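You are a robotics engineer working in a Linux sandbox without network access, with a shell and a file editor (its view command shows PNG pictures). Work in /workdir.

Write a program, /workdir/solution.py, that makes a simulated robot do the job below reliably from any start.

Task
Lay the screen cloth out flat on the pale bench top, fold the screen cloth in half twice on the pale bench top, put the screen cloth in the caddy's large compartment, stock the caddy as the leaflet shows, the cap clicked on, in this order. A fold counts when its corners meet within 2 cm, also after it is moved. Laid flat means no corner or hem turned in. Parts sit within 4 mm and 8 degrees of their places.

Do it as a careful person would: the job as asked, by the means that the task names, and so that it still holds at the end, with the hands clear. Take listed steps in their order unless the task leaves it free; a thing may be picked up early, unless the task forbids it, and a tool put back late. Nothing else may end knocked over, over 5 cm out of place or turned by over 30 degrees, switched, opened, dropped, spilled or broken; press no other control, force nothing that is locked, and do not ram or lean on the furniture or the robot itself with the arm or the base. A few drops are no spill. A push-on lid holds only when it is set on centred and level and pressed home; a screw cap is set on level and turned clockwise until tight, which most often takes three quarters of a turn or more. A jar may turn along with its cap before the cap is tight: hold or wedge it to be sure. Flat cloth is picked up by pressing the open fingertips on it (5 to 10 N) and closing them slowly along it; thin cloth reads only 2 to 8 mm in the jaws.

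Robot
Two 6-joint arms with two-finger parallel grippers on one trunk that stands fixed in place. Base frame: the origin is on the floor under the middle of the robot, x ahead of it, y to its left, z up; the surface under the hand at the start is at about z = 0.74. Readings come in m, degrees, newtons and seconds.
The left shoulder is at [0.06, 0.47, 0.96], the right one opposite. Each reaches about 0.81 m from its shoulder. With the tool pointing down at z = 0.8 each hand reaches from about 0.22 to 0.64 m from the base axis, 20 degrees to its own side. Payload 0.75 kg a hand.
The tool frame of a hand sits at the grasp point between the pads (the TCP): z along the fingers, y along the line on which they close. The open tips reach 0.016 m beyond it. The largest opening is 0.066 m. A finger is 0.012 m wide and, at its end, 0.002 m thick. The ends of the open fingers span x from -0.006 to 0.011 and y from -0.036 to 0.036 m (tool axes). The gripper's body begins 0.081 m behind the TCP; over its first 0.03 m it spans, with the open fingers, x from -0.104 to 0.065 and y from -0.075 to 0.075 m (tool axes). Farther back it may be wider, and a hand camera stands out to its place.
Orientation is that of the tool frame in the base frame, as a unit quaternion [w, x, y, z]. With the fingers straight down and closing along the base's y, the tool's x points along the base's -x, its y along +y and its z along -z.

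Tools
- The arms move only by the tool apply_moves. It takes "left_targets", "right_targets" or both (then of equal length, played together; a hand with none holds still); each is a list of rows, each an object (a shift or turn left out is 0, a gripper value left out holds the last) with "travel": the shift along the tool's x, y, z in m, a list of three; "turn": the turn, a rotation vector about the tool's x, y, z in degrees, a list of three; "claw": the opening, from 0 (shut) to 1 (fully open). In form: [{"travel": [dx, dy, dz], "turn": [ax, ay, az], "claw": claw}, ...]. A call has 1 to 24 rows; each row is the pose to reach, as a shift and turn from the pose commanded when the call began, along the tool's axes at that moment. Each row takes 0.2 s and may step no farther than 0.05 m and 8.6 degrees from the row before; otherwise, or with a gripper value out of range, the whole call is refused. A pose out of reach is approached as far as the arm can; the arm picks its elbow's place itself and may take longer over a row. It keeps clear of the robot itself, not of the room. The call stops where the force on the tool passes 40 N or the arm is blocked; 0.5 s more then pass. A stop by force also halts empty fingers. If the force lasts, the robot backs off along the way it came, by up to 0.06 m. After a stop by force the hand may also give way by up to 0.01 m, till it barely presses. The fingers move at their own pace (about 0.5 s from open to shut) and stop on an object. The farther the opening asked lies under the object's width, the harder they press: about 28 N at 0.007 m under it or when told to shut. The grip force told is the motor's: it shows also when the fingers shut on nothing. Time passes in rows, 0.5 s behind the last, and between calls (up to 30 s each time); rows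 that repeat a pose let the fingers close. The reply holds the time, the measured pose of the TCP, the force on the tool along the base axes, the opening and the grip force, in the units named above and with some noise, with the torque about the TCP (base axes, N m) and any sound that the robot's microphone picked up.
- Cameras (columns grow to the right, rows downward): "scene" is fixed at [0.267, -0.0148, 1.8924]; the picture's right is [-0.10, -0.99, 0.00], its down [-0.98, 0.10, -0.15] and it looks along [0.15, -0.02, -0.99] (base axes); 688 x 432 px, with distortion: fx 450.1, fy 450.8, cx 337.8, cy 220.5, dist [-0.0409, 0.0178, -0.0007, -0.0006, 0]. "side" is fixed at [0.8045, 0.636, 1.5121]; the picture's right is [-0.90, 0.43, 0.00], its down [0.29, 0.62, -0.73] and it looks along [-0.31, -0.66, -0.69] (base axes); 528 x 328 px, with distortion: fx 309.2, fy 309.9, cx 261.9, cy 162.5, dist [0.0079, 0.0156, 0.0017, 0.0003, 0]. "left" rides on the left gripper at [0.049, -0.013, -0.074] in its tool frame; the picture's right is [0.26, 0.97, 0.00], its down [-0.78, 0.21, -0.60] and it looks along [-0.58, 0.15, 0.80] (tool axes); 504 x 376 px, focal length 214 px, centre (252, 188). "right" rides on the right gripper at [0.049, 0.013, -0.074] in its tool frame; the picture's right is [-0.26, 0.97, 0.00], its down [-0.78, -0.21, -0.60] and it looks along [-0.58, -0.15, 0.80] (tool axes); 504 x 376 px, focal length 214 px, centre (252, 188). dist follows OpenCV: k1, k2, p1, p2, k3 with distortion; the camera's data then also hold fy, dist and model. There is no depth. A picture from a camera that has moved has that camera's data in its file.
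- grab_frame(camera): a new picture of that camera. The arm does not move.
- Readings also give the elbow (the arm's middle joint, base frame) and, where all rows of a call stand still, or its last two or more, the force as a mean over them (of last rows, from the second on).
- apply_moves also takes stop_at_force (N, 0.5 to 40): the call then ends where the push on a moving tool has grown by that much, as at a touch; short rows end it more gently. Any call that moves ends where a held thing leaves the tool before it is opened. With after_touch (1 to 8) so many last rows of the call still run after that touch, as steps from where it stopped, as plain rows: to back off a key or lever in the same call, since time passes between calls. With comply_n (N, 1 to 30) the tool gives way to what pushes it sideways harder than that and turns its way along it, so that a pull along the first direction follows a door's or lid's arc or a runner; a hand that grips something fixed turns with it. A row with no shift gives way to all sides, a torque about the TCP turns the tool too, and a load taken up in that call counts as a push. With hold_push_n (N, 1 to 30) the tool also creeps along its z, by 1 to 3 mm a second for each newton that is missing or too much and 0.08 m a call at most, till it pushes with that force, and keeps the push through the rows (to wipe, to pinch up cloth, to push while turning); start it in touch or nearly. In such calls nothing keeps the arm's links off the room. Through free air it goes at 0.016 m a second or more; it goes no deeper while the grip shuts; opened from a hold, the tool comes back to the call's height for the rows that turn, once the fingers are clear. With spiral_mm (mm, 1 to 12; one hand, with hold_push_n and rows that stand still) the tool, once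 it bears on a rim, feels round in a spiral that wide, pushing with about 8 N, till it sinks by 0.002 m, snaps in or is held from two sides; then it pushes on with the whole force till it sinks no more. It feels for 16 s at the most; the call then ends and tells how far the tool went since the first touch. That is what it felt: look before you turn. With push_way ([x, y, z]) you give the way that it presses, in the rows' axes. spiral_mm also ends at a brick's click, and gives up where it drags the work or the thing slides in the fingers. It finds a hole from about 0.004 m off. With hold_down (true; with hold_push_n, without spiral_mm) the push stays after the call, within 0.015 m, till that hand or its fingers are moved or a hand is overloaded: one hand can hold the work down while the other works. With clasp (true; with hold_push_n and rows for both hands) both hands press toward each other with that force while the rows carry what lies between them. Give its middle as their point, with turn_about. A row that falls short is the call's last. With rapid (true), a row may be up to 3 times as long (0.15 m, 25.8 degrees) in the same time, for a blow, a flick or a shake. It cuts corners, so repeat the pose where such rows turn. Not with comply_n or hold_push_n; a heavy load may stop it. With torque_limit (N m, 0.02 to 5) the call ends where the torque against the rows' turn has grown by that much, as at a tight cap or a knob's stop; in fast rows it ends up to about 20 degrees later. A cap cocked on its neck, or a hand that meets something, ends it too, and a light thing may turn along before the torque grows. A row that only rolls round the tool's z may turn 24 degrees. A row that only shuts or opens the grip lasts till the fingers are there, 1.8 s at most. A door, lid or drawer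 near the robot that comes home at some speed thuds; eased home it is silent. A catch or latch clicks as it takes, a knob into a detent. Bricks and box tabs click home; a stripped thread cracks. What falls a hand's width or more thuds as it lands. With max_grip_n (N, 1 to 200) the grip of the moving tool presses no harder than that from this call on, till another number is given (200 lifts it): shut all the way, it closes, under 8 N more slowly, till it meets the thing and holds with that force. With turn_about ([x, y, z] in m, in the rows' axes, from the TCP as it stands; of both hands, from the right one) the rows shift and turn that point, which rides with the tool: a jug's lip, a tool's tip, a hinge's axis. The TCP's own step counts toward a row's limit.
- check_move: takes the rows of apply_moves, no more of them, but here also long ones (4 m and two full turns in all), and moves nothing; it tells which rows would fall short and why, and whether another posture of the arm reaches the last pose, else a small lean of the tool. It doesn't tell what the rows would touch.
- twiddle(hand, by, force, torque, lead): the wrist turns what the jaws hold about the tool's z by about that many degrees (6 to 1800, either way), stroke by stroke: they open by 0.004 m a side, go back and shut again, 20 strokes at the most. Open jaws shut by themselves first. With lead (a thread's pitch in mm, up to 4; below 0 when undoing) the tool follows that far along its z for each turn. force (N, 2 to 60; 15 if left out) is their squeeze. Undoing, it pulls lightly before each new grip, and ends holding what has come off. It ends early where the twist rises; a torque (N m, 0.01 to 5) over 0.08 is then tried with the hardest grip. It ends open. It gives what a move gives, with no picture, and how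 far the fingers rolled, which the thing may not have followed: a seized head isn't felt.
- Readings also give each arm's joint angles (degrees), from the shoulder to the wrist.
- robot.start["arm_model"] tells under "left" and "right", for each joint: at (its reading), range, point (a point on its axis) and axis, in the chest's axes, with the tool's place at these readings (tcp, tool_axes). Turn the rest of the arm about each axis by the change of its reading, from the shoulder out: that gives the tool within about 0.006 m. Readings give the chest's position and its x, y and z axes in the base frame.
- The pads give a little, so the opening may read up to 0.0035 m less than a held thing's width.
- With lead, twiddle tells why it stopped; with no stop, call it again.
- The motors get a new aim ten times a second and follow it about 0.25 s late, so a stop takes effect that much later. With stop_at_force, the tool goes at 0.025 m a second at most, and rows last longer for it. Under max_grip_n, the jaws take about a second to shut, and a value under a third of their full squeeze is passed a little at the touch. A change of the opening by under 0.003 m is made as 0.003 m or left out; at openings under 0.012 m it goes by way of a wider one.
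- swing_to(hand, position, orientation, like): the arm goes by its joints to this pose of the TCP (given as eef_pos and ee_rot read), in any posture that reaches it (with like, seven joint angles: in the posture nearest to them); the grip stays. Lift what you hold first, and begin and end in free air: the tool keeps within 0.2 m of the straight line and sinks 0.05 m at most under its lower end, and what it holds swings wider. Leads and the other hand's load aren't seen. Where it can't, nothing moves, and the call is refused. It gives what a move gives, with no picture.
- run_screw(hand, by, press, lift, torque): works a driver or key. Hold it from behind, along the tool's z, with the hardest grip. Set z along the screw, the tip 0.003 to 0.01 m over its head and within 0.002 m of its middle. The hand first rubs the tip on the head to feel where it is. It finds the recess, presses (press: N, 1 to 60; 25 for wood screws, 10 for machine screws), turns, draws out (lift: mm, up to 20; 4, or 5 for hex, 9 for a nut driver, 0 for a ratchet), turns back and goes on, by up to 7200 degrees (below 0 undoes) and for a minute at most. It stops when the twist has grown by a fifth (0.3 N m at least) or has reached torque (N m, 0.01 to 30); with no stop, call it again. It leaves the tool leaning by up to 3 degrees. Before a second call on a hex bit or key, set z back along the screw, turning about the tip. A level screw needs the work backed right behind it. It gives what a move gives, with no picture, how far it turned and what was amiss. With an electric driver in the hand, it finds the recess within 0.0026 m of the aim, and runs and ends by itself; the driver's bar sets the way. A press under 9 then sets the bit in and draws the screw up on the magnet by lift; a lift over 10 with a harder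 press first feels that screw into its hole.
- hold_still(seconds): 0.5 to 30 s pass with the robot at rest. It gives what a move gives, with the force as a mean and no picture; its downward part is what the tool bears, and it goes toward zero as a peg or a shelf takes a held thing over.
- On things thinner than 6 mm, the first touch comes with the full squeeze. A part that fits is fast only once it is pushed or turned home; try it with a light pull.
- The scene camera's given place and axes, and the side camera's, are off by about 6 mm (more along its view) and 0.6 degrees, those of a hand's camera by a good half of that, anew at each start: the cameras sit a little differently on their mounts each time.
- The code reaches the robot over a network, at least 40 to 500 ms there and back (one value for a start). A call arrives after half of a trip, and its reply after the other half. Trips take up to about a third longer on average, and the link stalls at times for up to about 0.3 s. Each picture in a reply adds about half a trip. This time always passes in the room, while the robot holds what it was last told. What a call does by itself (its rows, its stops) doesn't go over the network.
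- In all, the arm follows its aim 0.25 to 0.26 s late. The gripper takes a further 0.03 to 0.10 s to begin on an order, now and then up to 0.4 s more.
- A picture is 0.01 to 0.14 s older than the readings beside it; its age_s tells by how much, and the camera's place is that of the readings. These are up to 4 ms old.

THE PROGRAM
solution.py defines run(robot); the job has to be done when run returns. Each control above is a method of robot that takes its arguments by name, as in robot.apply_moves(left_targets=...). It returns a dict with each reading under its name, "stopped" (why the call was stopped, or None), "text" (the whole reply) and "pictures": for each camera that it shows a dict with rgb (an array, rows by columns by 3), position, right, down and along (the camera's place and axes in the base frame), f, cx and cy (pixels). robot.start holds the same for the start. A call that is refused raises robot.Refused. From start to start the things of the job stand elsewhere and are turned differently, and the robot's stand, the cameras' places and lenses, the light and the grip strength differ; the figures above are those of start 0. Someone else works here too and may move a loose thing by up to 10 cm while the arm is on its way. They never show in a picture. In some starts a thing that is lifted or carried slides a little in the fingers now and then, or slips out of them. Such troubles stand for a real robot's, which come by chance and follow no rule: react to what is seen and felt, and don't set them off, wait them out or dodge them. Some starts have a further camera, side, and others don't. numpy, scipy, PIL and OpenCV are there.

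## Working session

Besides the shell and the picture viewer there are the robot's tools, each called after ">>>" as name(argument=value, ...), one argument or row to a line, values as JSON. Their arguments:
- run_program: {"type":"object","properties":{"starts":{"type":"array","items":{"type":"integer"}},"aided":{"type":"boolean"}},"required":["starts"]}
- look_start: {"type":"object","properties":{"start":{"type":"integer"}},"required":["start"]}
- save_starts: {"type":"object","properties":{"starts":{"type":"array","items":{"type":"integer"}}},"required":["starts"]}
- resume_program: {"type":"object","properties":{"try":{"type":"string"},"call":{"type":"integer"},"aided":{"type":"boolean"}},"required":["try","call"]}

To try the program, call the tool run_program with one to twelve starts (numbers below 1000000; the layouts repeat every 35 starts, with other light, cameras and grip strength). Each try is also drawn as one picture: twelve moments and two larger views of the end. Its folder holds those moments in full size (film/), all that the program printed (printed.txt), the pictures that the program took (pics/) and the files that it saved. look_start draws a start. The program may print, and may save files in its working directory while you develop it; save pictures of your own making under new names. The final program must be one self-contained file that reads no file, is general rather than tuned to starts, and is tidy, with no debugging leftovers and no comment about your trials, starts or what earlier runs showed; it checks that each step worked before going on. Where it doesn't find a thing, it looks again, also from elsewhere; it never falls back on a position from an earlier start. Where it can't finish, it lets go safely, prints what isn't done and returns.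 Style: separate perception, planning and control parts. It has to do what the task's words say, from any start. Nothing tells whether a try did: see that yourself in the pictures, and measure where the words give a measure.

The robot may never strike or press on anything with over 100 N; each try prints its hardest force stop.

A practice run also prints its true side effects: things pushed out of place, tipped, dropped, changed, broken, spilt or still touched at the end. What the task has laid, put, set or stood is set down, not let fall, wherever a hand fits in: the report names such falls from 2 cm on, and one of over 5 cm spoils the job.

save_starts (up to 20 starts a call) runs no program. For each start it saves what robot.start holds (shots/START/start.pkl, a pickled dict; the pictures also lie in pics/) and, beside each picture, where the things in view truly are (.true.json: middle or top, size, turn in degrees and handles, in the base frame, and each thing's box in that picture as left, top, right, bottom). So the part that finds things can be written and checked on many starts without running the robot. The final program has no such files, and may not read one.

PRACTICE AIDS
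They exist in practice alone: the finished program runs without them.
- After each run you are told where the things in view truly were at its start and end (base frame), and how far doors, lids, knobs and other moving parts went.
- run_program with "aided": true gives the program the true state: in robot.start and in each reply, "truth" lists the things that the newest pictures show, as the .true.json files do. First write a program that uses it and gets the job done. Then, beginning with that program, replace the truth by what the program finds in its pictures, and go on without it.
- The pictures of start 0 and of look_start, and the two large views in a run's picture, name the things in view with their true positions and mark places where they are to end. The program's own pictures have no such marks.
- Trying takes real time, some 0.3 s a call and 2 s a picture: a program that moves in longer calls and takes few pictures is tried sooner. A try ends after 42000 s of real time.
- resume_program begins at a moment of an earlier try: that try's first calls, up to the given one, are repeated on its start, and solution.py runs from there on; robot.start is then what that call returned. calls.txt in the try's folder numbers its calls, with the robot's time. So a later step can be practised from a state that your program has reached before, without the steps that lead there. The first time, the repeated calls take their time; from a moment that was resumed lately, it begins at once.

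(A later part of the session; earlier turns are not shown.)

>>> run_program(
  starts=[2,8,18,23,26,32],
  aided=true,
)

```text
start 2: the program ran to its end; ended at 593 s after 316 calls; force stops 0; side effects: none; picture: runs/034_start2/film.png
truly, at the start (base frame, m): screen cloth middle [0.485, 0.108, 0.76], its own corners [[0.601, 0.103, 0.746], [0.547, 0.123, 0.741], [0.451, 0.196, 0.741], [0.451, 0.051, 0.777]], 27% lying open; pale bench top top [0.645, -0.14, 0.74], turned 90.0 degrees; caddy's large compartment top [0.464, -0.435, 0.744], turned -90.0 degrees; screen cleaner middle [0.498, 0.252, 0.799], turned -54.0 degrees; dusting brush middle [0.326, 0.201, 0.8], turned -95.0 degrees; swab tube middle [0.336, 0.294, 0.789], turned -50.0 degrees; air bulb middle [0.331, 0.047, 0.801], turned -26.0 degrees; pump cap middle [0.311, 0.137, 0.759], turned -80.0 degrees; supplies tray middle [0.325, 0.196, 0.749], turned -95.0 degrees
truly, at the end (base frame, m): screen cloth middle [0.466, 0.085, 0.757], its own corners [[0.591, 0.117, 0.747], [0.536, 0.133, 0.741], [0.36, 0.136, 0.751], [0.457, 0.037, 0.772]], 27% lying open; pale bench top top [0.645, -0.14, 0.74], turned 90.0 degrees; caddy's large compartment top [0.464, -0.435, 0.744], turned -90.0 degrees; screen cleaner middle [0.603, -0.359, 0.803], turned -128.0 degrees; dusting brush middle [0.604, -0.407, 0.8], turned -95.0 degrees; swab tube middle [0.603, -0.45, 0.789], turned -68.0 degrees; air bulb middle [0.604, -0.507, 0.805], turned -57.0 degrees; pump cap middle [0.603, -0.359, 0.852], turned 165.0 degrees; supplies tray middle [0.325, 0.196, 0.749], turned -95.0 degrees

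start 8: the program ran to its end; ended at 325 s after 156 calls; force stops 0; side effects: none; picture: runs/034_start8/film.png
truly, at the start (base frame, m): screen cloth middle [0.482, 0.129, 0.761], its own corners [[0.588, 0.13, 0.752], [0.52, 0.164, 0.741], [0.427, 0.138, 0.741], [0.501, 0.018, 0.776]], 23% lying open; pale bench top top [0.595, -0.19, 0.74], turned 90.0 degrees; caddy's large compartment top [0.414, -0.485, 0.744], turned -90.0 degrees; screen cleaner middle [0.449, 0.195, 0.799], turned -136.0 degrees; dusting brush middle [0.28, 0.135, 0.8], turned -90.0 degrees; swab tube middle [0.308, 0.28, 0.785], turned 4.0 degrees; air bulb middle [0.377, 0.016, 0.801], turned 172.0 degrees; pump cap middle [0.275, 0.024, 0.759], turned -177.0 degrees; supplies tray middle [0.28, 0.13, 0.749], turned -90.0 degrees
truly, at the end (base frame, m): screen cloth middle [0.481, 0.129, 0.761], its own corners [[0.588, 0.131, 0.751], [0.52, 0.164, 0.741], [0.428, 0.137, 0.741], [0.501, 0.019, 0.776]], 23% lying open; pale bench top top [0.595, -0.19, 0.74], turned 90.0 degrees; caddy's large compartment top [0.414, -0.485, 0.744], turned -90.0 degrees; screen cleaner middle [0.421, 0.25, 0.758], turned -120.0 degrees; dusting brush middle [0.553, -0.457, 0.8], turned -176.0 degrees; swab tube middle [0.564, 0.318, 0.753], turned 72.0 degrees; air bulb middle [0.553, -0.558, 0.805], turned 157.0 degrees; pump cap middle [0.275, 0.024, 0.759], turned -177.0 degrees; supplies tray middle [0.28, 0.13, 0.749], turned -90.0 degrees

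start 18: the program ran to its end; ended at 442 s after 234 calls; force stops 0; side effects: none; picture: runs/034_start18/film.png
truly, at the start (base frame, m): screen cloth middle [0.55, 0.182, 0.757], its own corners [[0.665, 0.164, 0.752], [0.611, 0.192, 0.741], [0.502, 0.275, 0.741], [0.504, 0.053, 0.742]], 30% lying open; pale bench top top [0.695, -0.09, 0.74], turned 90.0 degrees; caddy's large compartment top [0.514, -0.385, 0.744], turned -90.0 degrees; screen cleaner middle [0.561, 0.044, 0.799], turned -12.0 degrees; dusting brush middle [0.368, 0.259, 0.8], turned -90.0 degrees; swab tube middle [0.471, 0.228, 0.785], turned 160.0 degrees; air bulb middle [0.368, 0.158, 0.805], turned -90.0 degrees; pump cap middle [0.473, -0.036, 0.755], turned 38.0 degrees; supplies tray middle [0.368, 0.254, 0.749], turned -90.0 degrees
truly, at the end (base frame, m): screen cloth middle [0.55, 0.182, 0.757], its own corners [[0.665, 0.164, 0.752], [0.611, 0.192, 0.741], [0.502, 0.275, 0.741], [0.504, 0.053, 0.742]], 30% lying open; pale bench top top [0.695, -0.09, 0.74], turned 90.0 degrees; caddy's large compartment top [0.514, -0.385, 0.744], turned -90.0 degrees; screen cleaner middle [0.653, -0.309, 0.803], turned -13.0 degrees; dusting brush middle [0.654, -0.357, 0.8], turned -137.0 degrees; swab tube middle [0.653, -0.401, 0.789], turned 129.0 degrees; air bulb middle [0.653, -0.458, 0.805], turned -104.0 degrees; pump cap middle [0.653, -0.309, 0.852], turned 1.0 degrees; supplies tray middle [0.368, 0.254, 0.749], turned -90.0 degrees

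start 23: the program ran to its end; ended at 481 s after 270 calls; force stops 0; side effects: none; picture: runs/034_start23/film.png
truly, at the start (base frame, m): screen cloth middle [0.434, 0.211, 0.759], its own corners [[0.535, 0.227, 0.753], [0.468, 0.253, 0.741], [0.368, 0.291, 0.743], [0.44, 0.08, 0.742]], 26% lying open; pale bench top top [0.595, -0.09, 0.74], turned 90.0 degrees; caddy's large compartment top [0.414, -0.385, 0.744], turned -90.0 degrees; screen cleaner middle [0.37, 0.041, 0.799], turned 70.0 degrees; dusting brush middle [0.265, 0.25, 0.8], turned -88.0 degrees; swab tube middle [0.369, 0.384, 0.785], turned 10.0 degrees; air bulb middle [0.421, 0.297, 0.801], turned -167.0 degrees; pump cap middle [0.316, 0.369, 0.755], turned 144.0 degrees; supplies tray middle [0.266, 0.245, 0.749], turned -88.0 degrees; caddy leaflet middle [0.779, -0.082, 0.873], turned -96.0 degrees; cleaning caddy middle [0.45, -0.385, 0.758], turned -90.0 degrees
truly, at the end (base frame, m): screen cloth middle [0.415, 0.17, 0.757], its own corners [[0.489, 0.273, 0.749], [0.432, 0.26, 0.741], [0.327, 0.155, 0.741], [0.439, 0.068, 0.742]], 24% lying open; pale bench top top [0.595, -0.09, 0.74], turned 90.0 degrees; caddy's large compartment top [0.414, -0.385, 0.744], turned -90.0 degrees; screen cleaner middle [0.553, -0.309, 0.803], turned 40.0 degrees; dusting brush middle [0.407, -0.053, 0.75], turned -93.0 degrees; swab tube middle [0.552, -0.4, 0.789], turned -80.0 degrees; air bulb middle [0.552, -0.457, 0.805], turned 150.0 degrees; pump cap middle [0.553, -0.309, 0.852], turned 1.0 degrees; supplies tray middle [0.265, 0.244, 0.749], turned -88.0 degrees

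start 26: the program ran to its end; ended at 664 s after 343 calls; force stops 0; side effects: none; picture: runs/034_start26/film.png
truly, at the start (base frame, m): screen cloth middle [0.519, 0.275, 0.761], its own corners [[0.626, 0.253, 0.75], [0.586, 0.287, 0.741], [0.459, 0.374, 0.742], [0.515, 0.193, 0.741]], 23% lying open; pale bench top top [0.645, -0.04, 0.74], turned 90.0 degrees; caddy's large compartment top [0.464, -0.335, 0.744], turned -90.0 degrees; screen cleaner middle [0.27, 0.394, 0.799], turned -34.0 degrees; dusting brush middle [0.33, 0.285, 0.8], turned -90.0 degrees; swab tube middle [0.273, 0.091, 0.785], turned 179.0 degrees; air bulb middle [0.436, 0.095, 0.801], turned -47.0 degrees; pump cap middle [0.271, 0.293, 0.755], turned -131.0 degrees; supplies tray middle [0.33, 0.28, 0.749], turned -90.0 degrees; cleaning caddy middle [0.5, -0.335, 0.758], turned -90.0 degrees
truly, at the end (base frame, m): screen cloth middle [0.519, 0.275, 0.761], its own corners [[0.626, 0.253, 0.75], [0.586, 0.287, 0.741], [0.459, 0.374, 0.742], [0.515, 0.193, 0.741]], 23% lying open; pale bench top top [0.645, -0.04, 0.74], turned 90.0 degrees; caddy's large compartment top [0.464, -0.335, 0.744], turned -90.0 degrees; screen cleaner middle [0.604, -0.259, 0.803], turned -154.0 degrees; dusting brush middle [0.362, -0.061, 0.796], turned -177.0 degrees; swab tube middle [0.273, 0.091, 0.785], turned 179.0 degrees; air bulb middle [0.602, -0.407, 0.805], turned -61.0 degrees; pump cap middle [0.271, 0.293, 0.755], turned -131.0 degrees; supplies tray middle [0.33, 0.28, 0.749], turned -90.0 degrees

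start 32: the program ran to its end; ended at 526 s after 307 calls; force stops 0; side effects: none; picture: runs/034_start32/film.png
truly, at the start (base frame, m): screen cloth middle [0.527, 0.184, 0.762], its own corners [[0.618, 0.213, 0.748], [0.561, 0.225, 0.741], [0.455, 0.269, 0.741], [0.572, 0.102, 0.741]], 21% lying open; pale bench top top [0.695, -0.04, 0.74], turned 90.0 degrees; caddy's large compartment top [0.514, -0.335, 0.744], turned -90.0 degrees; screen cleaner middle [0.425, 0.173, 0.799], turned -172.0 degrees; dusting brush middle [0.364, 0.297, 0.8], turned -89.0 degrees; swab tube middle [0.467, 0.118, 0.785], turned 13.0 degrees; air bulb middle [0.464, 0.37, 0.801], turned -18.0 degrees; pump cap middle [0.348, 0.206, 0.759], turned 77.0 degrees; supplies tray middle [0.364, 0.292, 0.749], turned -89.0 degrees; cleaning caddy middle [0.55, -0.335, 0.758], turned -90.0 degrees
truly, at the end (base frame, m): screen cloth middle [0.522, 0.182, 0.76], its own corners [[0.618, 0.213, 0.748], [0.562, 0.225, 0.741], [0.458, 0.279, 0.741], [0.558, 0.118, 0.745]], 23% lying open; pale bench top top [0.695, -0.04, 0.74], turned 90.0 degrees; caddy's large compartment top [0.514, -0.335, 0.744], turned -90.0 degrees; screen cleaner middle [0.654, -0.259, 0.803], turned 158.0 degrees; dusting brush middle [0.654, -0.307, 0.8], turned -73.0 degrees; swab tube middle [0.467, 0.118, 0.785], turned 13.0 degrees; air bulb middle [0.653, -0.408, 0.805], turned -82.0 degrees; pump cap middle [0.654, -0.259, 0.853], turned -29.0 degrees; supplies tray middle [0.364, 0.292, 0.749], turned -89.0 degrees
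```

```bash
cd /workdir/dev; ./lg.sh 034 '8 23 26 32' 'take|MISH|NOTE|TROUB|Error|set |press' 150; ./lg.sh 034 '2 18' 'MISH|NOTE|TROUB|Error|press|sunk|in_seat' 130
```

```text
== 8
[48 t117] take screen cleaner left 12 300 300 seen ([452.9, 192.1, 740], 0, 0.73) TRUE([449, 195] foot 740 tilt 0)
[53 t125] MISHAP there is no way to carry the screen cleaner
[65 t144] set [438, 242, 740] TRUE([421, 250] foot 736 tilt 90)
[70 t156] take swab tube left 0 315 345 seen ([310.3, 278.7, 740], 0, 0.69) TRUE([308, 280] foot 740 tilt 0)
[87 t184] set [558, 322, 740] TRUE([564, 318] foot 734 tilt 90)
[91 t192] TROUBLE no hand can get at the screen cleaner
[95 t202] take dusting brush right 38 90 330 seen ([205.3, 67, 740], 0, 0.99) TRUE([280, 135] foot 744 tilt 0)
[95 t202] MISHAP the dusting brush has moved
[100 t213] take dusting brush right 38 45 330 seen ([285.2, 135.4, 744], 0, 0.57) TRUE([280, 135] foot 744 tilt 0)
[100 t213] MISHAP the dusting brush has moved
[105 t224] take dusting brush right 38 60 330 seen ([282.9, 134.1, 744], 0, 0.62) TRUE([280, 135] foot 744 tilt 0)
[128 t270] TROUBLE no hand can get at the swab tube
[132 t280] take air bulb right 12 60 45 seen ([379.5, 14.8, 740], 0, 0.94) TRUE([377, 16] foot 740 tilt 0)
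== 23
[48 t109] take screen cleaner right 12 60 30 seen ([361.1, 42.8, 740], 0, 0.55) TRUE([370, 41] foot 740 tilt 0)
[74 t158] take pump cap left 22 30 300 seen ([305.9, 369.7, 740], 0, 0.77) TRUE([316, 369] foot 740 tilt 0)
[93 t189] set [306, -52, 740] TRUE([314, -54] foot 740 tilt 0)
[98 t198] take pump cap right 0 60 15 seen ([306.1, -51.5, 740], 0, 0.8) TRUE([314, -54] foot 740 tilt 0)
[135 t248] press 0 [0.3, -1.1, 1.1] [-0.6 -0.9  4.9] TRUE([553, -309] foot 837 tilt 0)
[136 t248] NOTE apply_moves heard: snap STOPPED None {'heard': 'snap'}
[136 t250] press 0.01 [1.6, -0.8, -0.5] [ 2.1  0.4 14.9] TRUE([554, -309] foot 836 tilt 1)
[144 t265] take dusting brush left 38 345 330 seen ([255.9, 248.4, 744], 0, 0.55) TRUE([265, 249] foot 744 tilt 0)
[163 t293] set [306, -52, 740] TRUE([349, -51] foot 740 tilt 2)
[169 t304] take dusting brush right 38 90 75 seen ([224.6, -100.2, 740], 0, 1) TRUE([347, -50] foot 740 tilt 0)
[169 t304] MISHAP the dusting brush has moved
[174 t314] take dusting brush right 38 30 75 seen ([291.7, -386.2, 748.4], 88, 0.69) TRUE([347, -50] foot 740 tilt 0)
[174 t314] MISHAP the dusting brush has moved
[177 t318] TROUBLE no hand can get at the dusting brush
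[181 t327] take swab tube left 0 345 300 seen ([358.2, 384.5, 740], 0, 0.8) TRUE([369, 384] foot 740 tilt 0)
[199 t356] set [306, -52, 740] TRUE([315, -52] foot 740 tilt 0)
[204 t366] take swab tube right 0 60 15 seen ([307, -50.5, 740], 0, 0.66) TRUE([315, -52] foot 740 tilt 0)
[226 t407] take air bulb left 0 330 300 seen ([410.5, 298.1, 740], 0, 0.93) TRUE([421, 297] foot 740 tilt 0)
[242 t432] set [306, -52, 740] TRUE([314, -52] foot 740 tilt 0)
[247 t442] take air bulb right 12 60 45 seen ([306, -49.6, 740], 0, 0.9) TRUE([314, -52] foot 740 tilt 0)
== 26
[49 t112] take screen cleaner left 12 30 300 seen ([266.4, 395, 740], 0, 0.9) TRUE([270, 394] foot 740 tilt 0)
[68 t142] set [364, -58, 740] TRUE([361, -59] foot 740 tilt 0)
[73 t153] take screen cleaner right 12 60 30 seen ([360.9, -55.1, 740], 0, 0.63) TRUE([361, -59] foot 740 tilt 0)
[98 t198] take pump cap left 30 0 300 seen ([268.1, 295.7, 740], 0, 0.88) TRUE([271, 293] foot 740 tilt 0)
[103 t207] MISHAP the pump cap is not in the fingers
[112 t227] take pump cap left 30 0 300 seen ([267.8, 296, 740], 0, 0.89) TRUE([271, 293] foot 740 tilt 0)
[117 t235] MISHAP the pump cap is not in the fingers
[126 t255] take pump cap left 30 0 300 seen ([268.1, 295.6, 740], 0, 0.88) TRUE([271, 293] foot 740 tilt 0)
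[131 t263] MISHAP the pump cap is not in the fingers
[140 t282] take pump cap left 30 0 300 seen ([268.3, 295.7, 740], 0, 0.89) TRUE([271, 293] foot 740 tilt 0)
[145 t291] MISHAP the pump cap is not in the fingers
[154 t311] take pump cap left 30 0 300 seen ([268, 296, 740], 0, 0.88) TRUE([271, 293] foot 740 tilt 0)
[159 t319] MISHAP the pump cap is not in the fingers
[168 t339] take pump cap left 30 0 300 seen ([268.2, 295.9, 740], 0, 0.88) TRUE([271, 293] foot 740 tilt 0)
[173 t347] MISHAP the pump cap is not in the fingers
[182 t367] take pump cap left 30 0 300 seen ([267.9, 295.8, 740], 0, 0.88) TRUE([271, 293] foot 740 tilt 0)
[187 t375] MISHAP the pump cap is not in the fingers
[196 t396] take pump cap left 30 0 300 seen ([268, 295.8, 740], 0, 0.89) TRUE([271, 293] foot 740 tilt 0)
[201 t404] MISHAP the pump cap is not in the fingers
[210 t423] take pump cap left 30 0 300 seen ([268.1, 295.8, 740], 0, 0.88) TRUE([271, 293] foot 740 tilt 0)
[215 t431] MISHAP the pump cap is not in the fingers
[224 t451] take pump cap left 30 0 300 seen ([267.9, 296, 740], 0, 0.88) TRUE([271, 293] foot 740 tilt 0)
[229 t460] MISHAP the pump cap is not in the fingers
[232 t466] TROUBLE the pump cap could not be put in its place
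[238 t479] take dusting brush left 38 0 270 seen ([326.2, 286.5, 744], 0, 0.55) TRUE([330, 285] foot 744 tilt 0)
[256 t508] set [364, -58, 740] TRUE([362, -61] foot 740 tilt 0)
[261 t517] take dusting brush right 38 90 75 seen ([270, -115.3, 740], 0, 0.94) TRUE([362, -61] foot 740 tilt 0)
[261 t517] MISHAP the dusting brush has moved
[266 t526] take dusting brush right 38 90 75 seen ([361.4, -60.2, 740], 0, 0.6) TRUE([362, -61] foot 740 tilt 0)
[266 t526] MISHAP the dusting brush has moved
[271 t536] take dusting brush right 38 90 75 seen ([269.5, -120.8, 740], 0, 0.94) TRUE([362, -61] foot 740 tilt 0)
[271 t536] MISHAP the dusting brush has moved
[276 t545] take dusting brush right 38 90 75 seen ([361.5, -60.3, 740], 0, 0.61) TRUE([362, -61] foot 740 tilt 0)
[276 t545] MISHAP the dusting brush has moved
[281 t554] take dusting brush right 38 90 75 seen ([269, -121.6, 740], 0, 0.94) TRUE([362, -61] foot 740 tilt 0)
[281 t554] MISHAP the dusting brush has moved
[286 t563] take dusting brush right 38 90 75 seen ([361.3, -60.3, 740], 0, 0.61) TRUE([362, -61] foot 740 tilt 0)
[286 t563] MISHAP the dusting brush has moved
[291 t572] take dusting brush right 38 90 75 seen ([267.5, -120.2, 740], 0, 0.94) TRUE([362, -61] foot 740 tilt 0)
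[291 t572] MISHAP the dusting brush has moved
[296 t582] take dusting brush right 38 30 75 seen ([358.2, -57.6, 740], 0, 0.56) TRUE([362, -61] foot 740 tilt 0)
[296 t582] MISHAP the dusting brush has moved
[301 t592] take dusting brush right 38 90 75 seen ([265.6, -117.5, 740], 0, 0.94) TRUE([362, -61] foot 740 tilt 0)
[301 t592] MISHAP the dusting brush has moved
[301 t592] TROUBLE the dusting brush could not be put in its place
[314 t612] TROUBLE no hand can get at the swab tube
[319 t622] take air bulb right 30 60 45 seen ([435.5, 98.7, 740], 0, 0.9) TRUE([436, 95] foot 740 tilt 0)
== 32
[48 t101] take screen cleaner left 12 315 300 seen ([423.6, 171.3, 740], 0, 0.83) TRUE([425, 173] foot 740 tilt 0)
[63 t123] set [394, -28, 740] TRUE([395, -26] foot 740 tilt 0)
[68 t133] take screen cleaner right 22 60 45 seen ([394, -26.2, 740], 0, 0.65) TRUE([395, -26] foot 740 tilt 0)
[100 t188] take pump cap left 12 15 300 seen ([344.6, 203.9, 744], 0, 0.98) TRUE([348, 206] foot 744 tilt 0)
[118 t212] set [394, -28, 740] TRUE([396, -26] foot 740 tilt 0)
[123 t221] take pump cap right 22 60 15 seen ([394.2, -26.8, 740], 0, 0.62) TRUE([396, -26] foot 740 tilt 0)
[151 t257] press 0 [-0.4, 0.1, 3.4] [-1.6 -0.7  4.4] TRUE([654, -259] foot 837 tilt 0)
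[152 t259] press 0.01 [-0.4, 0.2, 3.4] [8.1 3.7 3.7] TRUE([654, -259] foot 837 tilt 0)
[153 t260] press 0.016 [-0.1, 0.2, 3.2] [6.8 3.  7. ] TRUE([654, -259] foot 837 tilt 0)
[154 t261] press 0.022 [-0.3, 0.6, 3.1] [5.7 2.2 9.4] TRUE([654, -259] foot 837 tilt 1)
[155 t262] press 0.028 [-0.5, 0.3, 2.6] [ 4.1  1.3 12.1] TRUE([654, -259] foot 836 tilt 2)
[163 t276] take dusting brush left 38 300 330 seen ([362.5, 295.6, 744], 0, 0.65) TRUE([364, 297] foot 744 tilt 0)
[182 t303] set [394, -28, 740] TRUE([395, -24] foot 740 tilt 1)
[187 t312] take dusting brush right 38 90 75 seen ([393, -25.9, 740], 0, 0.54) TRUE([395, -24] foot 740 tilt 1)
[212 t353] take swab tube right 45 60 75 seen None TRUE([467, 118] foot 740 tilt 0)
[212 t353] MISHAP the swab tube is not where it was
[217 t364] take swab tube right 45 60 75 seen None TRUE([467, 118] foot 740 tilt 0)
[217 t364] MISHAP the swab tube is not where it was
[222 t374] take swab tube right 45 60 75 seen None TRUE([467, 118] foot 740 tilt 0)
[222 t374] MISHAP the swab tube is not where it was
[227 t384] take swab tube right 45 60 75 seen None TRUE([467, 118] foot 740 tilt 0)
[227 t384] MISHAP the swab tube is not where it was
[232 t394] take swab tube right 45 60 75 seen None TRUE([467, 118] foot 740 tilt 0)
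[232 t394] MISHAP the swab tube is not where it was
[237 t405] take swab tube right 45 60 75 seen None TRUE([467, 118] foot 740 tilt 0)
[237 t405] MISHAP the swab tube is not where it was
[242 t415] take swab tube right 45 60 75 seen None TRUE([467, 118] foot 740 tilt 0)
[242 t415] MISHAP the swab tube is not where it was
[247 t425] take swab tube right 45 60 75 seen None TRUE([467, 118] foot 740 tilt 0)
[247 t425] MISHAP the swab tube is not where it was
[252 t435] take swab tube right 45 60 75 seen None TRUE([467, 118] foot 740 tilt 0)
[252 t435] MISHAP the swab tube is not where it was
[257 t445] take swab tube right 45 60 75 seen None TRUE([467, 118] foot 740 tilt 0)
[257 t445] MISHAP the swab tube is not where it was
[257 t445] TROUBLE the swab tube could not be put in its place
[262 t456] take air bulb left 12 345 300 seen ([462.5, 369, 740], 0, 0.91) TRUE([464, 370] foot 740 tilt 0)
[279 t480] set [394, -28, 740] TRUE([394, -24] foot 740 tilt 0)
[284 t490] take air bulb right 12 60 45 seen ([392.3, -25.2, 740], 0, 0.9) TRUE([394, -24] foot 740 tilt 0)
== 2
[80 t177] sunk [2, 0.5, -5.4] [1.9 0.5 1.3] TRUE([605, -358] foot 770 tilt 1)
[85 t184] in_seat screen cleaner [-0.1, 0.1, 0.3] tilt 0.4 score 0.53 TRUE([603, -359] foot 744 tilt 0)
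[108 t230] sunk [2.9, 1.1, -0.1] [0.9 0.4 8.5] TRUE([608, -357] foot 845 tilt 6)
[118 t242] sunk [0.6, -0.2, 1.2] [-5.  -0.4 12.4] TRUE([605, -358] foot 848 tilt 1)
[128 t255] sunk [3.3, 1.8, -0.1] [ 0.  -2.1  8.5] TRUE([608, -356] foot 847 tilt 4)
[131 t257] MISHAP the screen cleaner cannot be seen in its socket
[154 t302] MISHAP the pump cap is not in the fingers
[179 t348] sunk [-0, -0.1, -5.9] [0.  0.8 3.8] TRUE([605, -359] foot 838 tilt 8)
[183 t353] in_seat pump cap [-0.6, -0.2, 0.7] tilt 0.3 score 0.77 TRUE([603, -359] foot 837 tilt 0)
[189 t362] press 0 [-0.4, -0.3, 0.2] [-4.2 -0.8  3.6] TRUE([603, -359] foot 837 tilt 0)
[190 t364] press 0.01 [-0.6, -0.2, 0.3] [10.   1.5  5.4] TRUE([603, -359] foot 837 tilt 0)
[191 t365] press 0.016 [-1.2, 0, 0] [8.6 2.3 9.1] TRUE([603, -359] foot 837 tilt 1)
[192 t367] press 0.022 [-1.7, -0.5, -0.2] [ 7.9  1.8 10.2] TRUE([602, -359] foot 836 tilt 2)
[193 t368] press 0.028 [-1.6, -0.5, -0.4] [ 6.2  2.2 14.2] TRUE([603, -359] foot 836 tilt 3)
[194 t368] NOTE apply_moves heard: snap STOPPED None {'heard': 'snap'}
[195 t371] in_seat pump cap [-0.8, 0.2, 0.3] tilt 0.2 score 0.75 TRUE([603, -359] foot 836 tilt 0)
[217 t418] sunk [-1.1, 1, -10.1] [ 1.5 -0.9  1.9] TRUE([602, -407] foot 765 tilt 1)
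[221 t425] in_seat dusting brush [0.2, 1, 0.1] tilt 0.2 score 0.59 TRUE([604, -407] foot 744 tilt 0)
[264 t503] sunk [-0.6, -0.1, -7.3] [-1.2  0.2  1.1] TRUE([602, -450] foot 768 tilt 0)
[268 t509] in_seat swab tube [0.7, 0.4, 0.3] tilt 0.6 score 0.74 TRUE([603, -450] foot 744 tilt 0)
[290 t553] sunk [3.4, 2.9, -2.4] [-2.1  1.   8.5] TRUE([606, -503] foot 760 tilt 9)
[299 t565] sunk [1.1, 0.8, -1.2] [1.3 0.4 8. ] TRUE([601, -508] foot 764 tilt 2)
[308 t578] sunk [0.9, 3, -7.5] [-0.1 -0.9  2.5] TRUE([600, -506] foot 758 tilt 1)
[312 t584] in_seat air bulb [2.5, 0.5, -0.2] tilt 0.2 score 0.79 TRUE([604, -507] foot 744 tilt 0)
== 18
[63 t142] sunk [-1.2, -0.6, -8.9] [-1.3 -0.4  1.1] TRUE([650, -312] foot 765 tilt 3)
[67 t147] in_seat screen cleaner [1.2, 2.2, 0.6] tilt 1.1 score 0.58 TRUE([653, -309] foot 744 tilt 0)
[91 t190] sunk [0, 0.3, -10.6] [11.1  3.5  5.4] TRUE([654, -308] foot 837 tilt 2)
[96 t195] in_seat pump cap [-0.8, 0.9, -0] tilt 0.4 score 0.78 TRUE([653, -309] foot 837 tilt 0)
[102 t204] press 0 [0.7, 0.5, 0.3] [-1.7 -0.5  7.1] TRUE([654, -309] foot 837 tilt 0)
[103 t206] press 0.01 [-0.9, -0.4, 0.7] [9.8 3.4 3.4] TRUE([653, -309] foot 837 tilt 3)
[104 t208] press 0.016 [-1.5, -0.5, 0.3] [10.2  3.4  5.4] TRUE([653, -309] foot 836 tilt 4)
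[105 t209] press 0.022 [-1.8, -0.3, -0.1] [8.2 3.4 7.7] TRUE([653, -309] foot 836 tilt 5)
[106 t210] press 0.028 [-2, -0.4, -0.1] [7.7 2.9 9.8] TRUE([652, -309] foot 836 tilt 5)
[107 t210] NOTE apply_moves heard: snap STOPPED None {'heard': 'snap'}
[108 t213] in_seat pump cap [-1, 0.9, -0.1] tilt 0.3 score 0.77 TRUE([653, -309] foot 836 tilt 0)
[152 t294] sunk [-0.1, 0.3, -8.4] [3.4 0.7 0.7] TRUE([651, -358] foot 767 tilt 2)
[156 t299] in_seat dusting brush [0.5, 0.3, -0.2] tilt 0.2 score 0.61 TRUE([653, -357] foot 744 tilt 0)
[199 t378] sunk [-0.2, -0.1, -7.8] [ 1.6 -0.1  2.2] TRUE([652, -401] foot 769 tilt 1)
[203 t383] in_seat swab tube [-0, -0.6, -0] tilt 0.3 score 0.73 TRUE([653, -401] foot 744 tilt 0)
[225 t427] sunk [0.4, 1.2, -7.1] [-3.7  1.5  2.5] TRUE([651, -458] foot 758 tilt 1)
[230 t433] in_seat air bulb [2.4, 1.7, 0.2] tilt 0.4 score 0.78 TRUE([653, -458] foot 744 tilt 0)
```

```bash
cd /workdir/dev; ./lg.sh 034 8 '.' 170 | sed -n 2,22p; ./lg.sh 034 23 '.' 170 | grep -A8 'take dusting brush left'; ./lg.sh 034 26 '.' 170 | grep -A3 'take pump' | head -4;  ./lg.sh 034 2 '.' 170 | sed -n '/^\[9[0-9] /,/^\[160/p' | head -34
```

```text
[44 t109] CHECKPOINT ready real 125
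[48 t117] take screen cleaner left 12 300 300 seen ([452.9, 192.1, 740], 0, 0.73) TRUE([449, 195] foot 740 tilt 0)
[51 t124] gripped 0.034 TRUE([450, 193] foot 740 tilt 1)
[53 t125] inspect shift [-26.4, 1.2, 13.9] tilt 26.8 score 0.50 foot [467.5, 167.1, 774.6] w 0.0343 TRUE([448, 196] foot 753 tilt 1)
[53 t125] MISHAP there is no way to carry the screen cleaner
[56 t130] inspect shift [1.1, -0.7, -3.3] tilt 0.1 score 0.50 foot [436.2, 240.4, 786.2] w 0.0343 TRUE([424, 247] foot 769 tilt 27)
[58 t133] inspect shift [1.3, 0.5, -4.9] tilt 0.3 score 0.51 foot [437.2, 241, 760.8] w 0.0343 TRUE([424, 247] foot 739 tilt 28)
[62 t140] down [-1.6, 0.7, 1] [-3.4  1.2  3.1] TRUE([417, 253] foot 736 tilt 55)
[65 t144] set [438, 242, 740] TRUE([421, 250] foot 736 tilt 90)
[70 t156] take swab tube left 0 315 345 seen ([310.3, 278.7, 740], 0, 0.69) TRUE([308, 280] foot 740 tilt 0)
[74 t164] gripped 0.0251 TRUE([307, 279] foot 740 tilt 1)
[76 t166] inspect shift [-30.9, 0.3, -7.7] tilt 24.5 score 0.74 foot [332.7, 255.9, 793.1] w 0.0251 TRUE([308, 279] foot 785 tilt 2)
[78 t171] inspect shift [0.1, 0.5, -0.2] tilt 0.1 score 0.74 foot [556.4, 321.6, 784.7] w 0.0248 TRUE([542, 327] foot 780 tilt 25)
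[80 t174] inspect shift [0.4, 0, 0.1] tilt 0.3 score 0.74 foot [555.6, 322.2, 753.2] w 0.0248 TRUE([541, 327] foot 749 tilt 25)
[84 t180] down [-0.4, 0.3, 3.3] [ 5.3 -1.4  9.6] TRUE([542, 327] foot 737 tilt 26)
[87 t184] set [558, 322, 740] TRUE([564, 318] foot 734 tilt 90)
[91 t192] TROUBLE no hand can get at the screen cleaner
[95 t202] take dusting brush right 38 90 330 seen ([205.3, 67, 740], 0, 0.99) TRUE([280, 135] foot 744 tilt 0)
[95 t202] MISHAP the dusting brush has moved
[100 t213] take dusting brush right 38 45 330 seen ([285.2, 135.4, 744], 0, 0.57) TRUE([280, 135] foot 744 tilt 0)
[100 t213] MISHAP the dusting brush has moved
[144 t265] take dusting brush left 38 345 330 seen ([255.9, 248.4, 744], 0, 0.55) TRUE([265, 249] foot 744 tilt 0)
[149 t273] gripped 0.0154 TRUE([266, 248] foot 744 tilt 2)
[151 t275] inspect shift [-0.9, 1.2, 0.1] tilt 2.5 score 0.69 foot [266.1, 246.7, 791.6] w 0.0154 TRUE([273, 247] foot 791 tilt 2)
[153 t280] inspect shift [-0.3, -0.7, -0.1] tilt 8.7 score 0.72 foot [360.2, -37.1, 794.3] w 0.0154 TRUE([360, -39] foot 791 tilt 8)
[155 t282] inspect shift [0.4, 0.4, -0.2] tilt 7.6 score 0.72 foot [353.7, -36.6, 763.1] w 0.0154 TRUE([354, -38] foot 761 tilt 7)
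[159 t288] down [28.4, 3.3, 17.5] [-0.5 -0.5  1.8] TRUE([342, -49] foot 753 tilt 6)
[163 t293] set [306, -52, 740] TRUE([349, -51] foot 740 tilt 2)
[169 t304] take dusting brush right 38 90 75 seen ([224.6, -100.2, 740], 0, 1) TRUE([347, -50] foot 740 tilt 0)
[169 t304] MISHAP the dusting brush has moved
[98 t198] take pump cap left 30 0 300 seen ([268.1, 295.7, 740], 0, 0.88) TRUE([271, 293] foot 740 tilt 0)
[103 t207] gripped 0 TRUE([271, 293] foot 740 tilt 0)
[103 t207] MISHAP the pump cap is not in the fingers
[112 t227] take pump cap left 30 0 300 seen ([267.8, 296, 740], 0, 0.89) TRUE([271, 293] foot 740 tilt 0)
[91 t198] take pump cap right 38 30 30 seen ([313, 137.1, 744], 0, 0.9) TRUE([311, 137] foot 744 tilt 0)
[94 t205] gripped 0.0258 TRUE([311, 138] foot 744 tilt 0)
[96 t207] inspect shift [1.1, 0.3, 3.8] tilt 0.2 score 0.75 foot [313.7, 137.8, 779.4] w 0.0258 TRUE([310, 137] foot 783 tilt 0)
[101 t221] inspect shift [0.3, -0.6, 0.4] tilt 0.4 score 0.73 foot [608.1, -358, 878.3] w 0.0258 TRUE([606, -358] foot 878 tilt 0)
[101 t221] bottle [606.9, -357.8, 846.5] 0.43 tilt 0.1 TRUE([603, -359] foot 744 tilt 0)
[104 t224] inspect shift [0.1, -0, -0.7] tilt 0.2 score 0.74 foot [609.2, -359.5, 863.9] w 0.0258 TRUE([607, -360] foot 864 tilt 0)
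[107 t229] above [-0.4, -0, 3.7] TRUE([605, -358] foot 850 tilt 0)
[108 t230] sunk [2.9, 1.1, -0.1] [0.9 0.4 8.5] TRUE([608, -357] foot 845 tilt 6)
[111 t233] inspect shift [0.2, 0.3, -2.1] tilt 5.7 score 0.75 foot [603.3, -357.5, 879.3] w 0.0258 TRUE([603, -357] foot 877 tilt 7)
[111 t233] bottle [607, -357.6, 846.6] 0.44 tilt 0.4 TRUE([603, -359] foot 744 tilt 0)
[114 t237] inspect shift [0.6, -0.8, 0.4] tilt 0.2 score 0.72 foot [603.1, -356.8, 861.4] w 0.0258 TRUE([601, -357] foot 861 tilt 1)
[117 t241] above [-3.3, 0.6, 3.3] TRUE([601, -357] foot 850 tilt 2)
[118 t242] sunk [0.6, -0.2, 1.2] [-5.  -0.4 12.4] TRUE([605, -358] foot 848 tilt 1)
[121 t245] inspect shift [0.2, 0.1, 0.2] tilt 0.1 score 0.72 foot [605.3, -357.6, 878.7] w 0.0258 TRUE([603, -358] foot 878 tilt 2)
[121 t245] bottle [607.1, -357.8, 846.9] 0.40 tilt 0.5 TRUE([603, -359] foot 744 tilt 0)
[124 t248] inspect shift [0.2, 0.3, 0.1] tilt 0.3 score 0.74 foot [607.2, -358, 863] w 0.0258 TRUE([605, -358] foot 863 tilt 1)
[127 t253] above [-1, 1.6, 3.2] TRUE([604, -356] foot 850 tilt 2)
[128 t255] sunk [3.3, 1.8, -0.1] [ 0.  -2.1  8.5] TRUE([608, -356] foot 847 tilt 4)
[131 t257] inspect shift [-0.1, -0, -1.4] tilt 3.4 score 0.69 foot [604.7, -356.5, 879] w 0.0258 TRUE([604, -356] foot 878 tilt 4)
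[131 t257] bottle [607.2, -357.4, 846.6] 0.39 tilt 0.2 TRUE([603, -359] foot 744 tilt 0)
[131 t257] MISHAP the screen cleaner cannot be seen in its socket
[134 t264] inspect shift [2.6, -0.2, 2.5] tilt 0.5 score 0.75 foot [588.4, -245.3, 779.2] w 0.0255 TRUE([586, -246] foot 779 tilt 1)
[136 t266] inspect shift [-0.1, 0.5, 0.3] tilt 0.6 score 0.74 foot [588.7, -245.2, 754.6] w 0.0255 TRUE([586, -246] foot 755 tilt 1)
[140 t272] down [0.6, 0.6, 1.3] [-3.8 -3.5  3.9] TRUE([587, -246] foot 740 tilt 0)
[143 t277] set [590, -246, 740] TRUE([587, -246] foot 740 tilt 0)
[149 t292] take pump cap right 12 15 15 seen ([591.6, -245.4, 740], 0, 0.7) TRUE([587, -246] foot 740 tilt 0)
[154 t302] gripped 0 TRUE([530, -301] foot 740 tilt 0)
[154 t302] MISHAP the pump cap is not in the fingers
[161 t318] take pump cap right 0 90 15 seen ([533.8, -299.3, 740], 0, 0.72) TRUE([530, -301] foot 740 tilt 0)
[166 t328] gripped 0.0263 TRUE([529, -301] foot 740 tilt 0)
[168 t329] inspect shift [2.1, -0.1, -0.9] tilt 0 score 0.73 foot [533.2, -300.8, 785.4] w 0.0263 TRUE([530, -301] foot 785 tilt 0)
[172 t339] inspect shift [-0, -0, 0.3] tilt 0.4 score 0.77 foot [604.5, -356.1, 877.7] w 0.0263 TRUE([603, -357] foot 876 tilt 1)
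[172 t339] bottle [605.9, -358.3, 847.5] 0.55 tilt 0.5 TRUE([603, -359] foot 744 tilt 0)
[175 t342] inspect shift [0.2, 0.1, 0.2] tilt 0.3 score 0.77 foot [604.5, -356.3, 865.2] w 0.0263 TRUE([603, -357] foot 864 tilt 0)
```

```bash
cd /workdir/dev; cat > t2.py <<'E'
def run(robot):
    rig=begin(robot); REC=[]
    old=Rig.take
    def take(self,reply):
        old(self,reply)
        REC.append({s:(a.aim.copy(),a.joints.copy(),a.way.copy(),a.trim.copy(),a.force.copy()) for s,a in self.arms.items() if a.aim is not None}); return reply
    Rig.take=take
    get_ready(rig); rng=np.random.default_rng(int(abs(robot.start['left_eef_pos'][0])*1e6+abs(robot.start['right_eef_pos'][1])*1e5))
    n0=len(REC)
    for side,az,r in (('right',10,0.55),('left',45,0.5)):
        p=polar_pose(side,az,r,0.93,10); rig.fetch(side,p,FULL_OPENING)
        for k in range(22):
            d=rng.uniform(-1,1,3)*[0.012,0.012,0.012]
            rig.move(side,p.shifted(d),speed=0.04)
    rig.stow(*SIDES); pickle.dump((n0,REC),open('rec.pkl','wb')); out=[]
    for side in SIDES:
        rig.fetch(side,polar_pose(side,40,0.42,0.95),FULL_OPENING); arm=rig.arms[side]; n=0
        while n<90:
            tip=np.array([rng.uniform(0.22,0.42),-MIRROR[side]*rng.uniform(-0.2,0.65),rng.choice([0.76,0.8,0.88])])
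            pose=Pose.with_tip(tip,hand_axes(rng.uniform(0,360),rng.uniform(0,58)))
            if reach_left(arm.errors,pose)<2: continue
            c=forward(side,arm.errors.motor_angles(pose)); n+=1
            try: r=robot.check_move(**{side+'_targets':[Rig.row(arm,c,None)]}); out.append((side,c.place,c.axes,{k:v for k,v in r.items() if k not in('truth','pictures')}))
            except robot.Refused as e: out.append((side,c.place,c.axes,{'text':'REFUSED '+str(e)}))
        rig.stow(side)
    pickle.dump(out,open('chk.pkl','wb'))
E
python3 build.py dbg.py t2.py; grep -n "^MIRROR\|^SHOULDER\|^HAND\b\|^UPPER_ARM\|^TIP\|^FOREARM" lib.py; grep -n "^def gravity_levers" -A10 lib.py; python3 show.py 034_start8 's053*,s076*,s078*' 3 504
```

```text
30:SHOULDER = {"left": np.array([0.06, 0.47, 0.96]), "right": np.array([0.06, -0.47, 0.96])}
31:MIRROR = {"left": -1.0, "right": 1.0}
32:UPPER_ARM, FOREARM, HAND = np.array([0.06, 0.0, 0.3]), 0.3, 0.1997
36:TIP = np.array([0.0035, 0.0, 0.0155])          # midway between the fingertips, in tool axes
208:def gravity_levers(joints):
209-    """The levers on which the arm's weight acts at the shoulder, the elbow and the wrist."""
210-    upper = (rot_y(joints[1]) @ UPPER_ARM)[0]
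211-    fore = FOREARM * np.cos(np.radians(joints[1] + joints[2] - 90))
212-    hand = HAND * np.cos(np.radians(joints[1] + joints[2] + joints[4] - 90))
213-    return np.array([upper + 0.65 * fore + 0.25 * hand, fore + 0.4 * hand, hand])
214-
215-
216-class View:
217-    """A picture with its camera's lens and pose."""
218-
```

>>> run_program(
  starts=[2,18,26,32],
  aided=true,
)

```text
start 2: the program ran to its end; ended at 249 s after 275 calls; force stops 0; side effects: none; picture: runs/035_start2/film.png
truly, at the start (base frame, m): screen cloth middle [0.485, 0.108, 0.76], its own corners [[0.601, 0.103, 0.746], [0.547, 0.123, 0.741], [0.451, 0.196, 0.741], [0.451, 0.051, 0.777]], 27% lying open; pale bench top top [0.645, -0.14, 0.74], turned 90.0 degrees; caddy's large compartment top [0.464, -0.435, 0.744], turned -90.0 degrees; screen cleaner middle [0.498, 0.252, 0.799], turned -54.0 degrees; dusting brush middle [0.326, 0.201, 0.8], turned -95.0 degrees; swab tube middle [0.336, 0.294, 0.789], turned -50.0 degrees; air bulb middle [0.331, 0.047, 0.801], turned -26.0 degrees; pump cap middle [0.311, 0.137, 0.759], turned -80.0 degrees; supplies tray middle [0.325, 0.196, 0.749], turned -95.0 degrees
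truly, at the end (base frame, m): screen cloth middle [0.485, 0.108, 0.76], its own corners [[0.601, 0.103, 0.746], [0.547, 0.123, 0.741], [0.451, 0.196, 0.741], [0.451, 0.051, 0.777]], 27% lying open; pale bench top top [0.645, -0.14, 0.74], turned 90.0 degrees; caddy's large compartment top [0.464, -0.435, 0.744], turned -90.0 degrees; screen cleaner middle [0.498, 0.252, 0.799], turned -54.0 degrees; dusting brush middle [0.326, 0.201, 0.8], turned -95.0 degrees; swab tube middle [0.336, 0.294, 0.789], turned -50.0 degrees; air bulb middle [0.331, 0.047, 0.801], turned -26.0 degrees; pump cap middle [0.311, 0.137, 0.759], turned -80.0 degrees; supplies tray middle [0.325, 0.196, 0.749], turned -95.0 degrees

start 18: the program ran to its end; ended at 245 s after 275 calls; force stops 0; side effects: none; picture: runs/035_start18/film.png
truly, at the start (base frame, m): screen cloth middle [0.55, 0.182, 0.757], its own corners [[0.665, 0.164, 0.752], [0.611, 0.192, 0.741], [0.502, 0.275, 0.741], [0.504, 0.053, 0.742]], 30% lying open; pale bench top top [0.695, -0.09, 0.74], turned 90.0 degrees; caddy's large compartment top [0.514, -0.385, 0.744], turned -90.0 degrees; screen cleaner middle [0.561, 0.044, 0.799], turned -12.0 degrees; dusting brush middle [0.368, 0.259, 0.8], turned -90.0 degrees; swab tube middle [0.471, 0.228, 0.785], turned 160.0 degrees; air bulb middle [0.368, 0.158, 0.805], turned -90.0 degrees; pump cap middle [0.473, -0.036, 0.755], turned 38.0 degrees; supplies tray middle [0.368, 0.254, 0.749], turned -90.0 degrees
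truly, at the end (base frame, m): screen cloth middle [0.55, 0.182, 0.757], its own corners [[0.665, 0.164, 0.752], [0.611, 0.192, 0.741], [0.502, 0.275, 0.741], [0.504, 0.053, 0.742]], 30% lying open; pale bench top top [0.695, -0.09, 0.74], turned 90.0 degrees; caddy's large compartment top [0.514, -0.385, 0.744], turned -90.0 degrees; screen cleaner middle [0.561, 0.044, 0.799], turned -12.0 degrees; dusting brush middle [0.368, 0.259, 0.8], turned -90.0 degrees; swab tube middle [0.471, 0.228, 0.785], turned 160.0 degrees; air bulb middle [0.368, 0.158, 0.805], turned -90.0 degrees; pump cap middle [0.473, -0.036, 0.755], turned 38.0 degrees; supplies tray middle [0.368, 0.254, 0.749], turned -90.0 degrees

start 26: the program ran to its end; ended at 228 s after 275 calls; force stops 0; side effects: none; picture: runs/035_start26/film.png
truly, at the start (base frame, m): screen cloth middle [0.519, 0.275, 0.761], its own corners [[0.626, 0.253, 0.75], [0.586, 0.287, 0.741], [0.459, 0.374, 0.742], [0.515, 0.193, 0.741]], 23% lying open; pale bench top top [0.645, -0.04, 0.74], turned 90.0 degrees; caddy's large compartment top [0.464, -0.335, 0.744], turned -90.0 degrees; screen cleaner middle [0.27, 0.394, 0.799], turned -34.0 degrees; dusting brush middle [0.33, 0.285, 0.8], turned -90.0 degrees; swab tube middle [0.273, 0.091, 0.785], turned 179.0 degrees; air bulb middle [0.436, 0.095, 0.801], turned -47.0 degrees; pump cap middle [0.271, 0.293, 0.755], turned -131.0 degrees; supplies tray middle [0.33, 0.28, 0.749], turned -90.0 degrees; cleaning caddy middle [0.5, -0.335, 0.758], turned -90.0 degrees
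truly, at the end (base frame, m): screen cloth middle [0.519, 0.275, 0.761], its own corners [[0.626, 0.253, 0.75], [0.586, 0.287, 0.741], [0.459, 0.374, 0.742], [0.515, 0.193, 0.741]], 23% lying open; pale bench top top [0.645, -0.04, 0.74], turned 90.0 degrees; caddy's large compartment top [0.464, -0.335, 0.744], turned -90.0 degrees; screen cleaner middle [0.27, 0.394, 0.799], turned -34.0 degrees; dusting brush middle [0.33, 0.285, 0.8], turned -90.0 degrees; swab tube middle [0.273, 0.091, 0.785], turned 179.0 degrees; air bulb middle [0.436, 0.095, 0.801], turned -47.0 degrees; pump cap middle [0.271, 0.293, 0.755], turned -131.0 degrees; supplies tray middle [0.33, 0.28, 0.749], turned -90.0 degrees

start 32: the program ran to its end; ended at 192 s after 275 calls; force stops 0; side effects: none; picture: runs/035_start32/film.png
truly, at the start (base frame, m): screen cloth middle [0.527, 0.184, 0.762], its own corners [[0.618, 0.213, 0.748], [0.561, 0.225, 0.741], [0.455, 0.269, 0.741], [0.572, 0.102, 0.741]], 21% lying open; pale bench top top [0.695, -0.04, 0.74], turned 90.0 degrees; caddy's large compartment top [0.514, -0.335, 0.744], turned -90.0 degrees; screen cleaner middle [0.425, 0.173, 0.799], turned -172.0 degrees; dusting brush middle [0.364, 0.297, 0.8], turned -89.0 degrees; swab tube middle [0.467, 0.118, 0.785], turned 13.0 degrees; air bulb middle [0.464, 0.37, 0.801], turned -18.0 degrees; pump cap middle [0.348, 0.206, 0.759], turned 77.0 degrees; supplies tray middle [0.364, 0.292, 0.749], turned -89.0 degrees; cleaning caddy middle [0.55, -0.335, 0.758], turned -90.0 degrees
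truly, at the end (base frame, m): screen cloth middle [0.527, 0.184, 0.762], its own corners [[0.618, 0.213, 0.748], [0.561, 0.225, 0.741], [0.455, 0.269, 0.741], [0.572, 0.102, 0.741]], 21% lying open; pale bench top top [0.695, -0.04, 0.74], turned 90.0 degrees; caddy's large compartment top [0.514, -0.335, 0.744], turned -90.0 degrees; screen cleaner middle [0.425, 0.173, 0.799], turned -172.0 degrees; dusting brush middle [0.364, 0.297, 0.8], turned -89.0 degrees; swab tube middle [0.467, 0.118, 0.785], turned 13.0 degrees; air bulb middle [0.464, 0.37, 0.801], turned -18.0 degrees; pump cap middle [0.348, 0.206, 0.759], turned 77.0 degrees; supplies tray middle [0.364, 0.292, 0.749], turned -89.0 degrees
```

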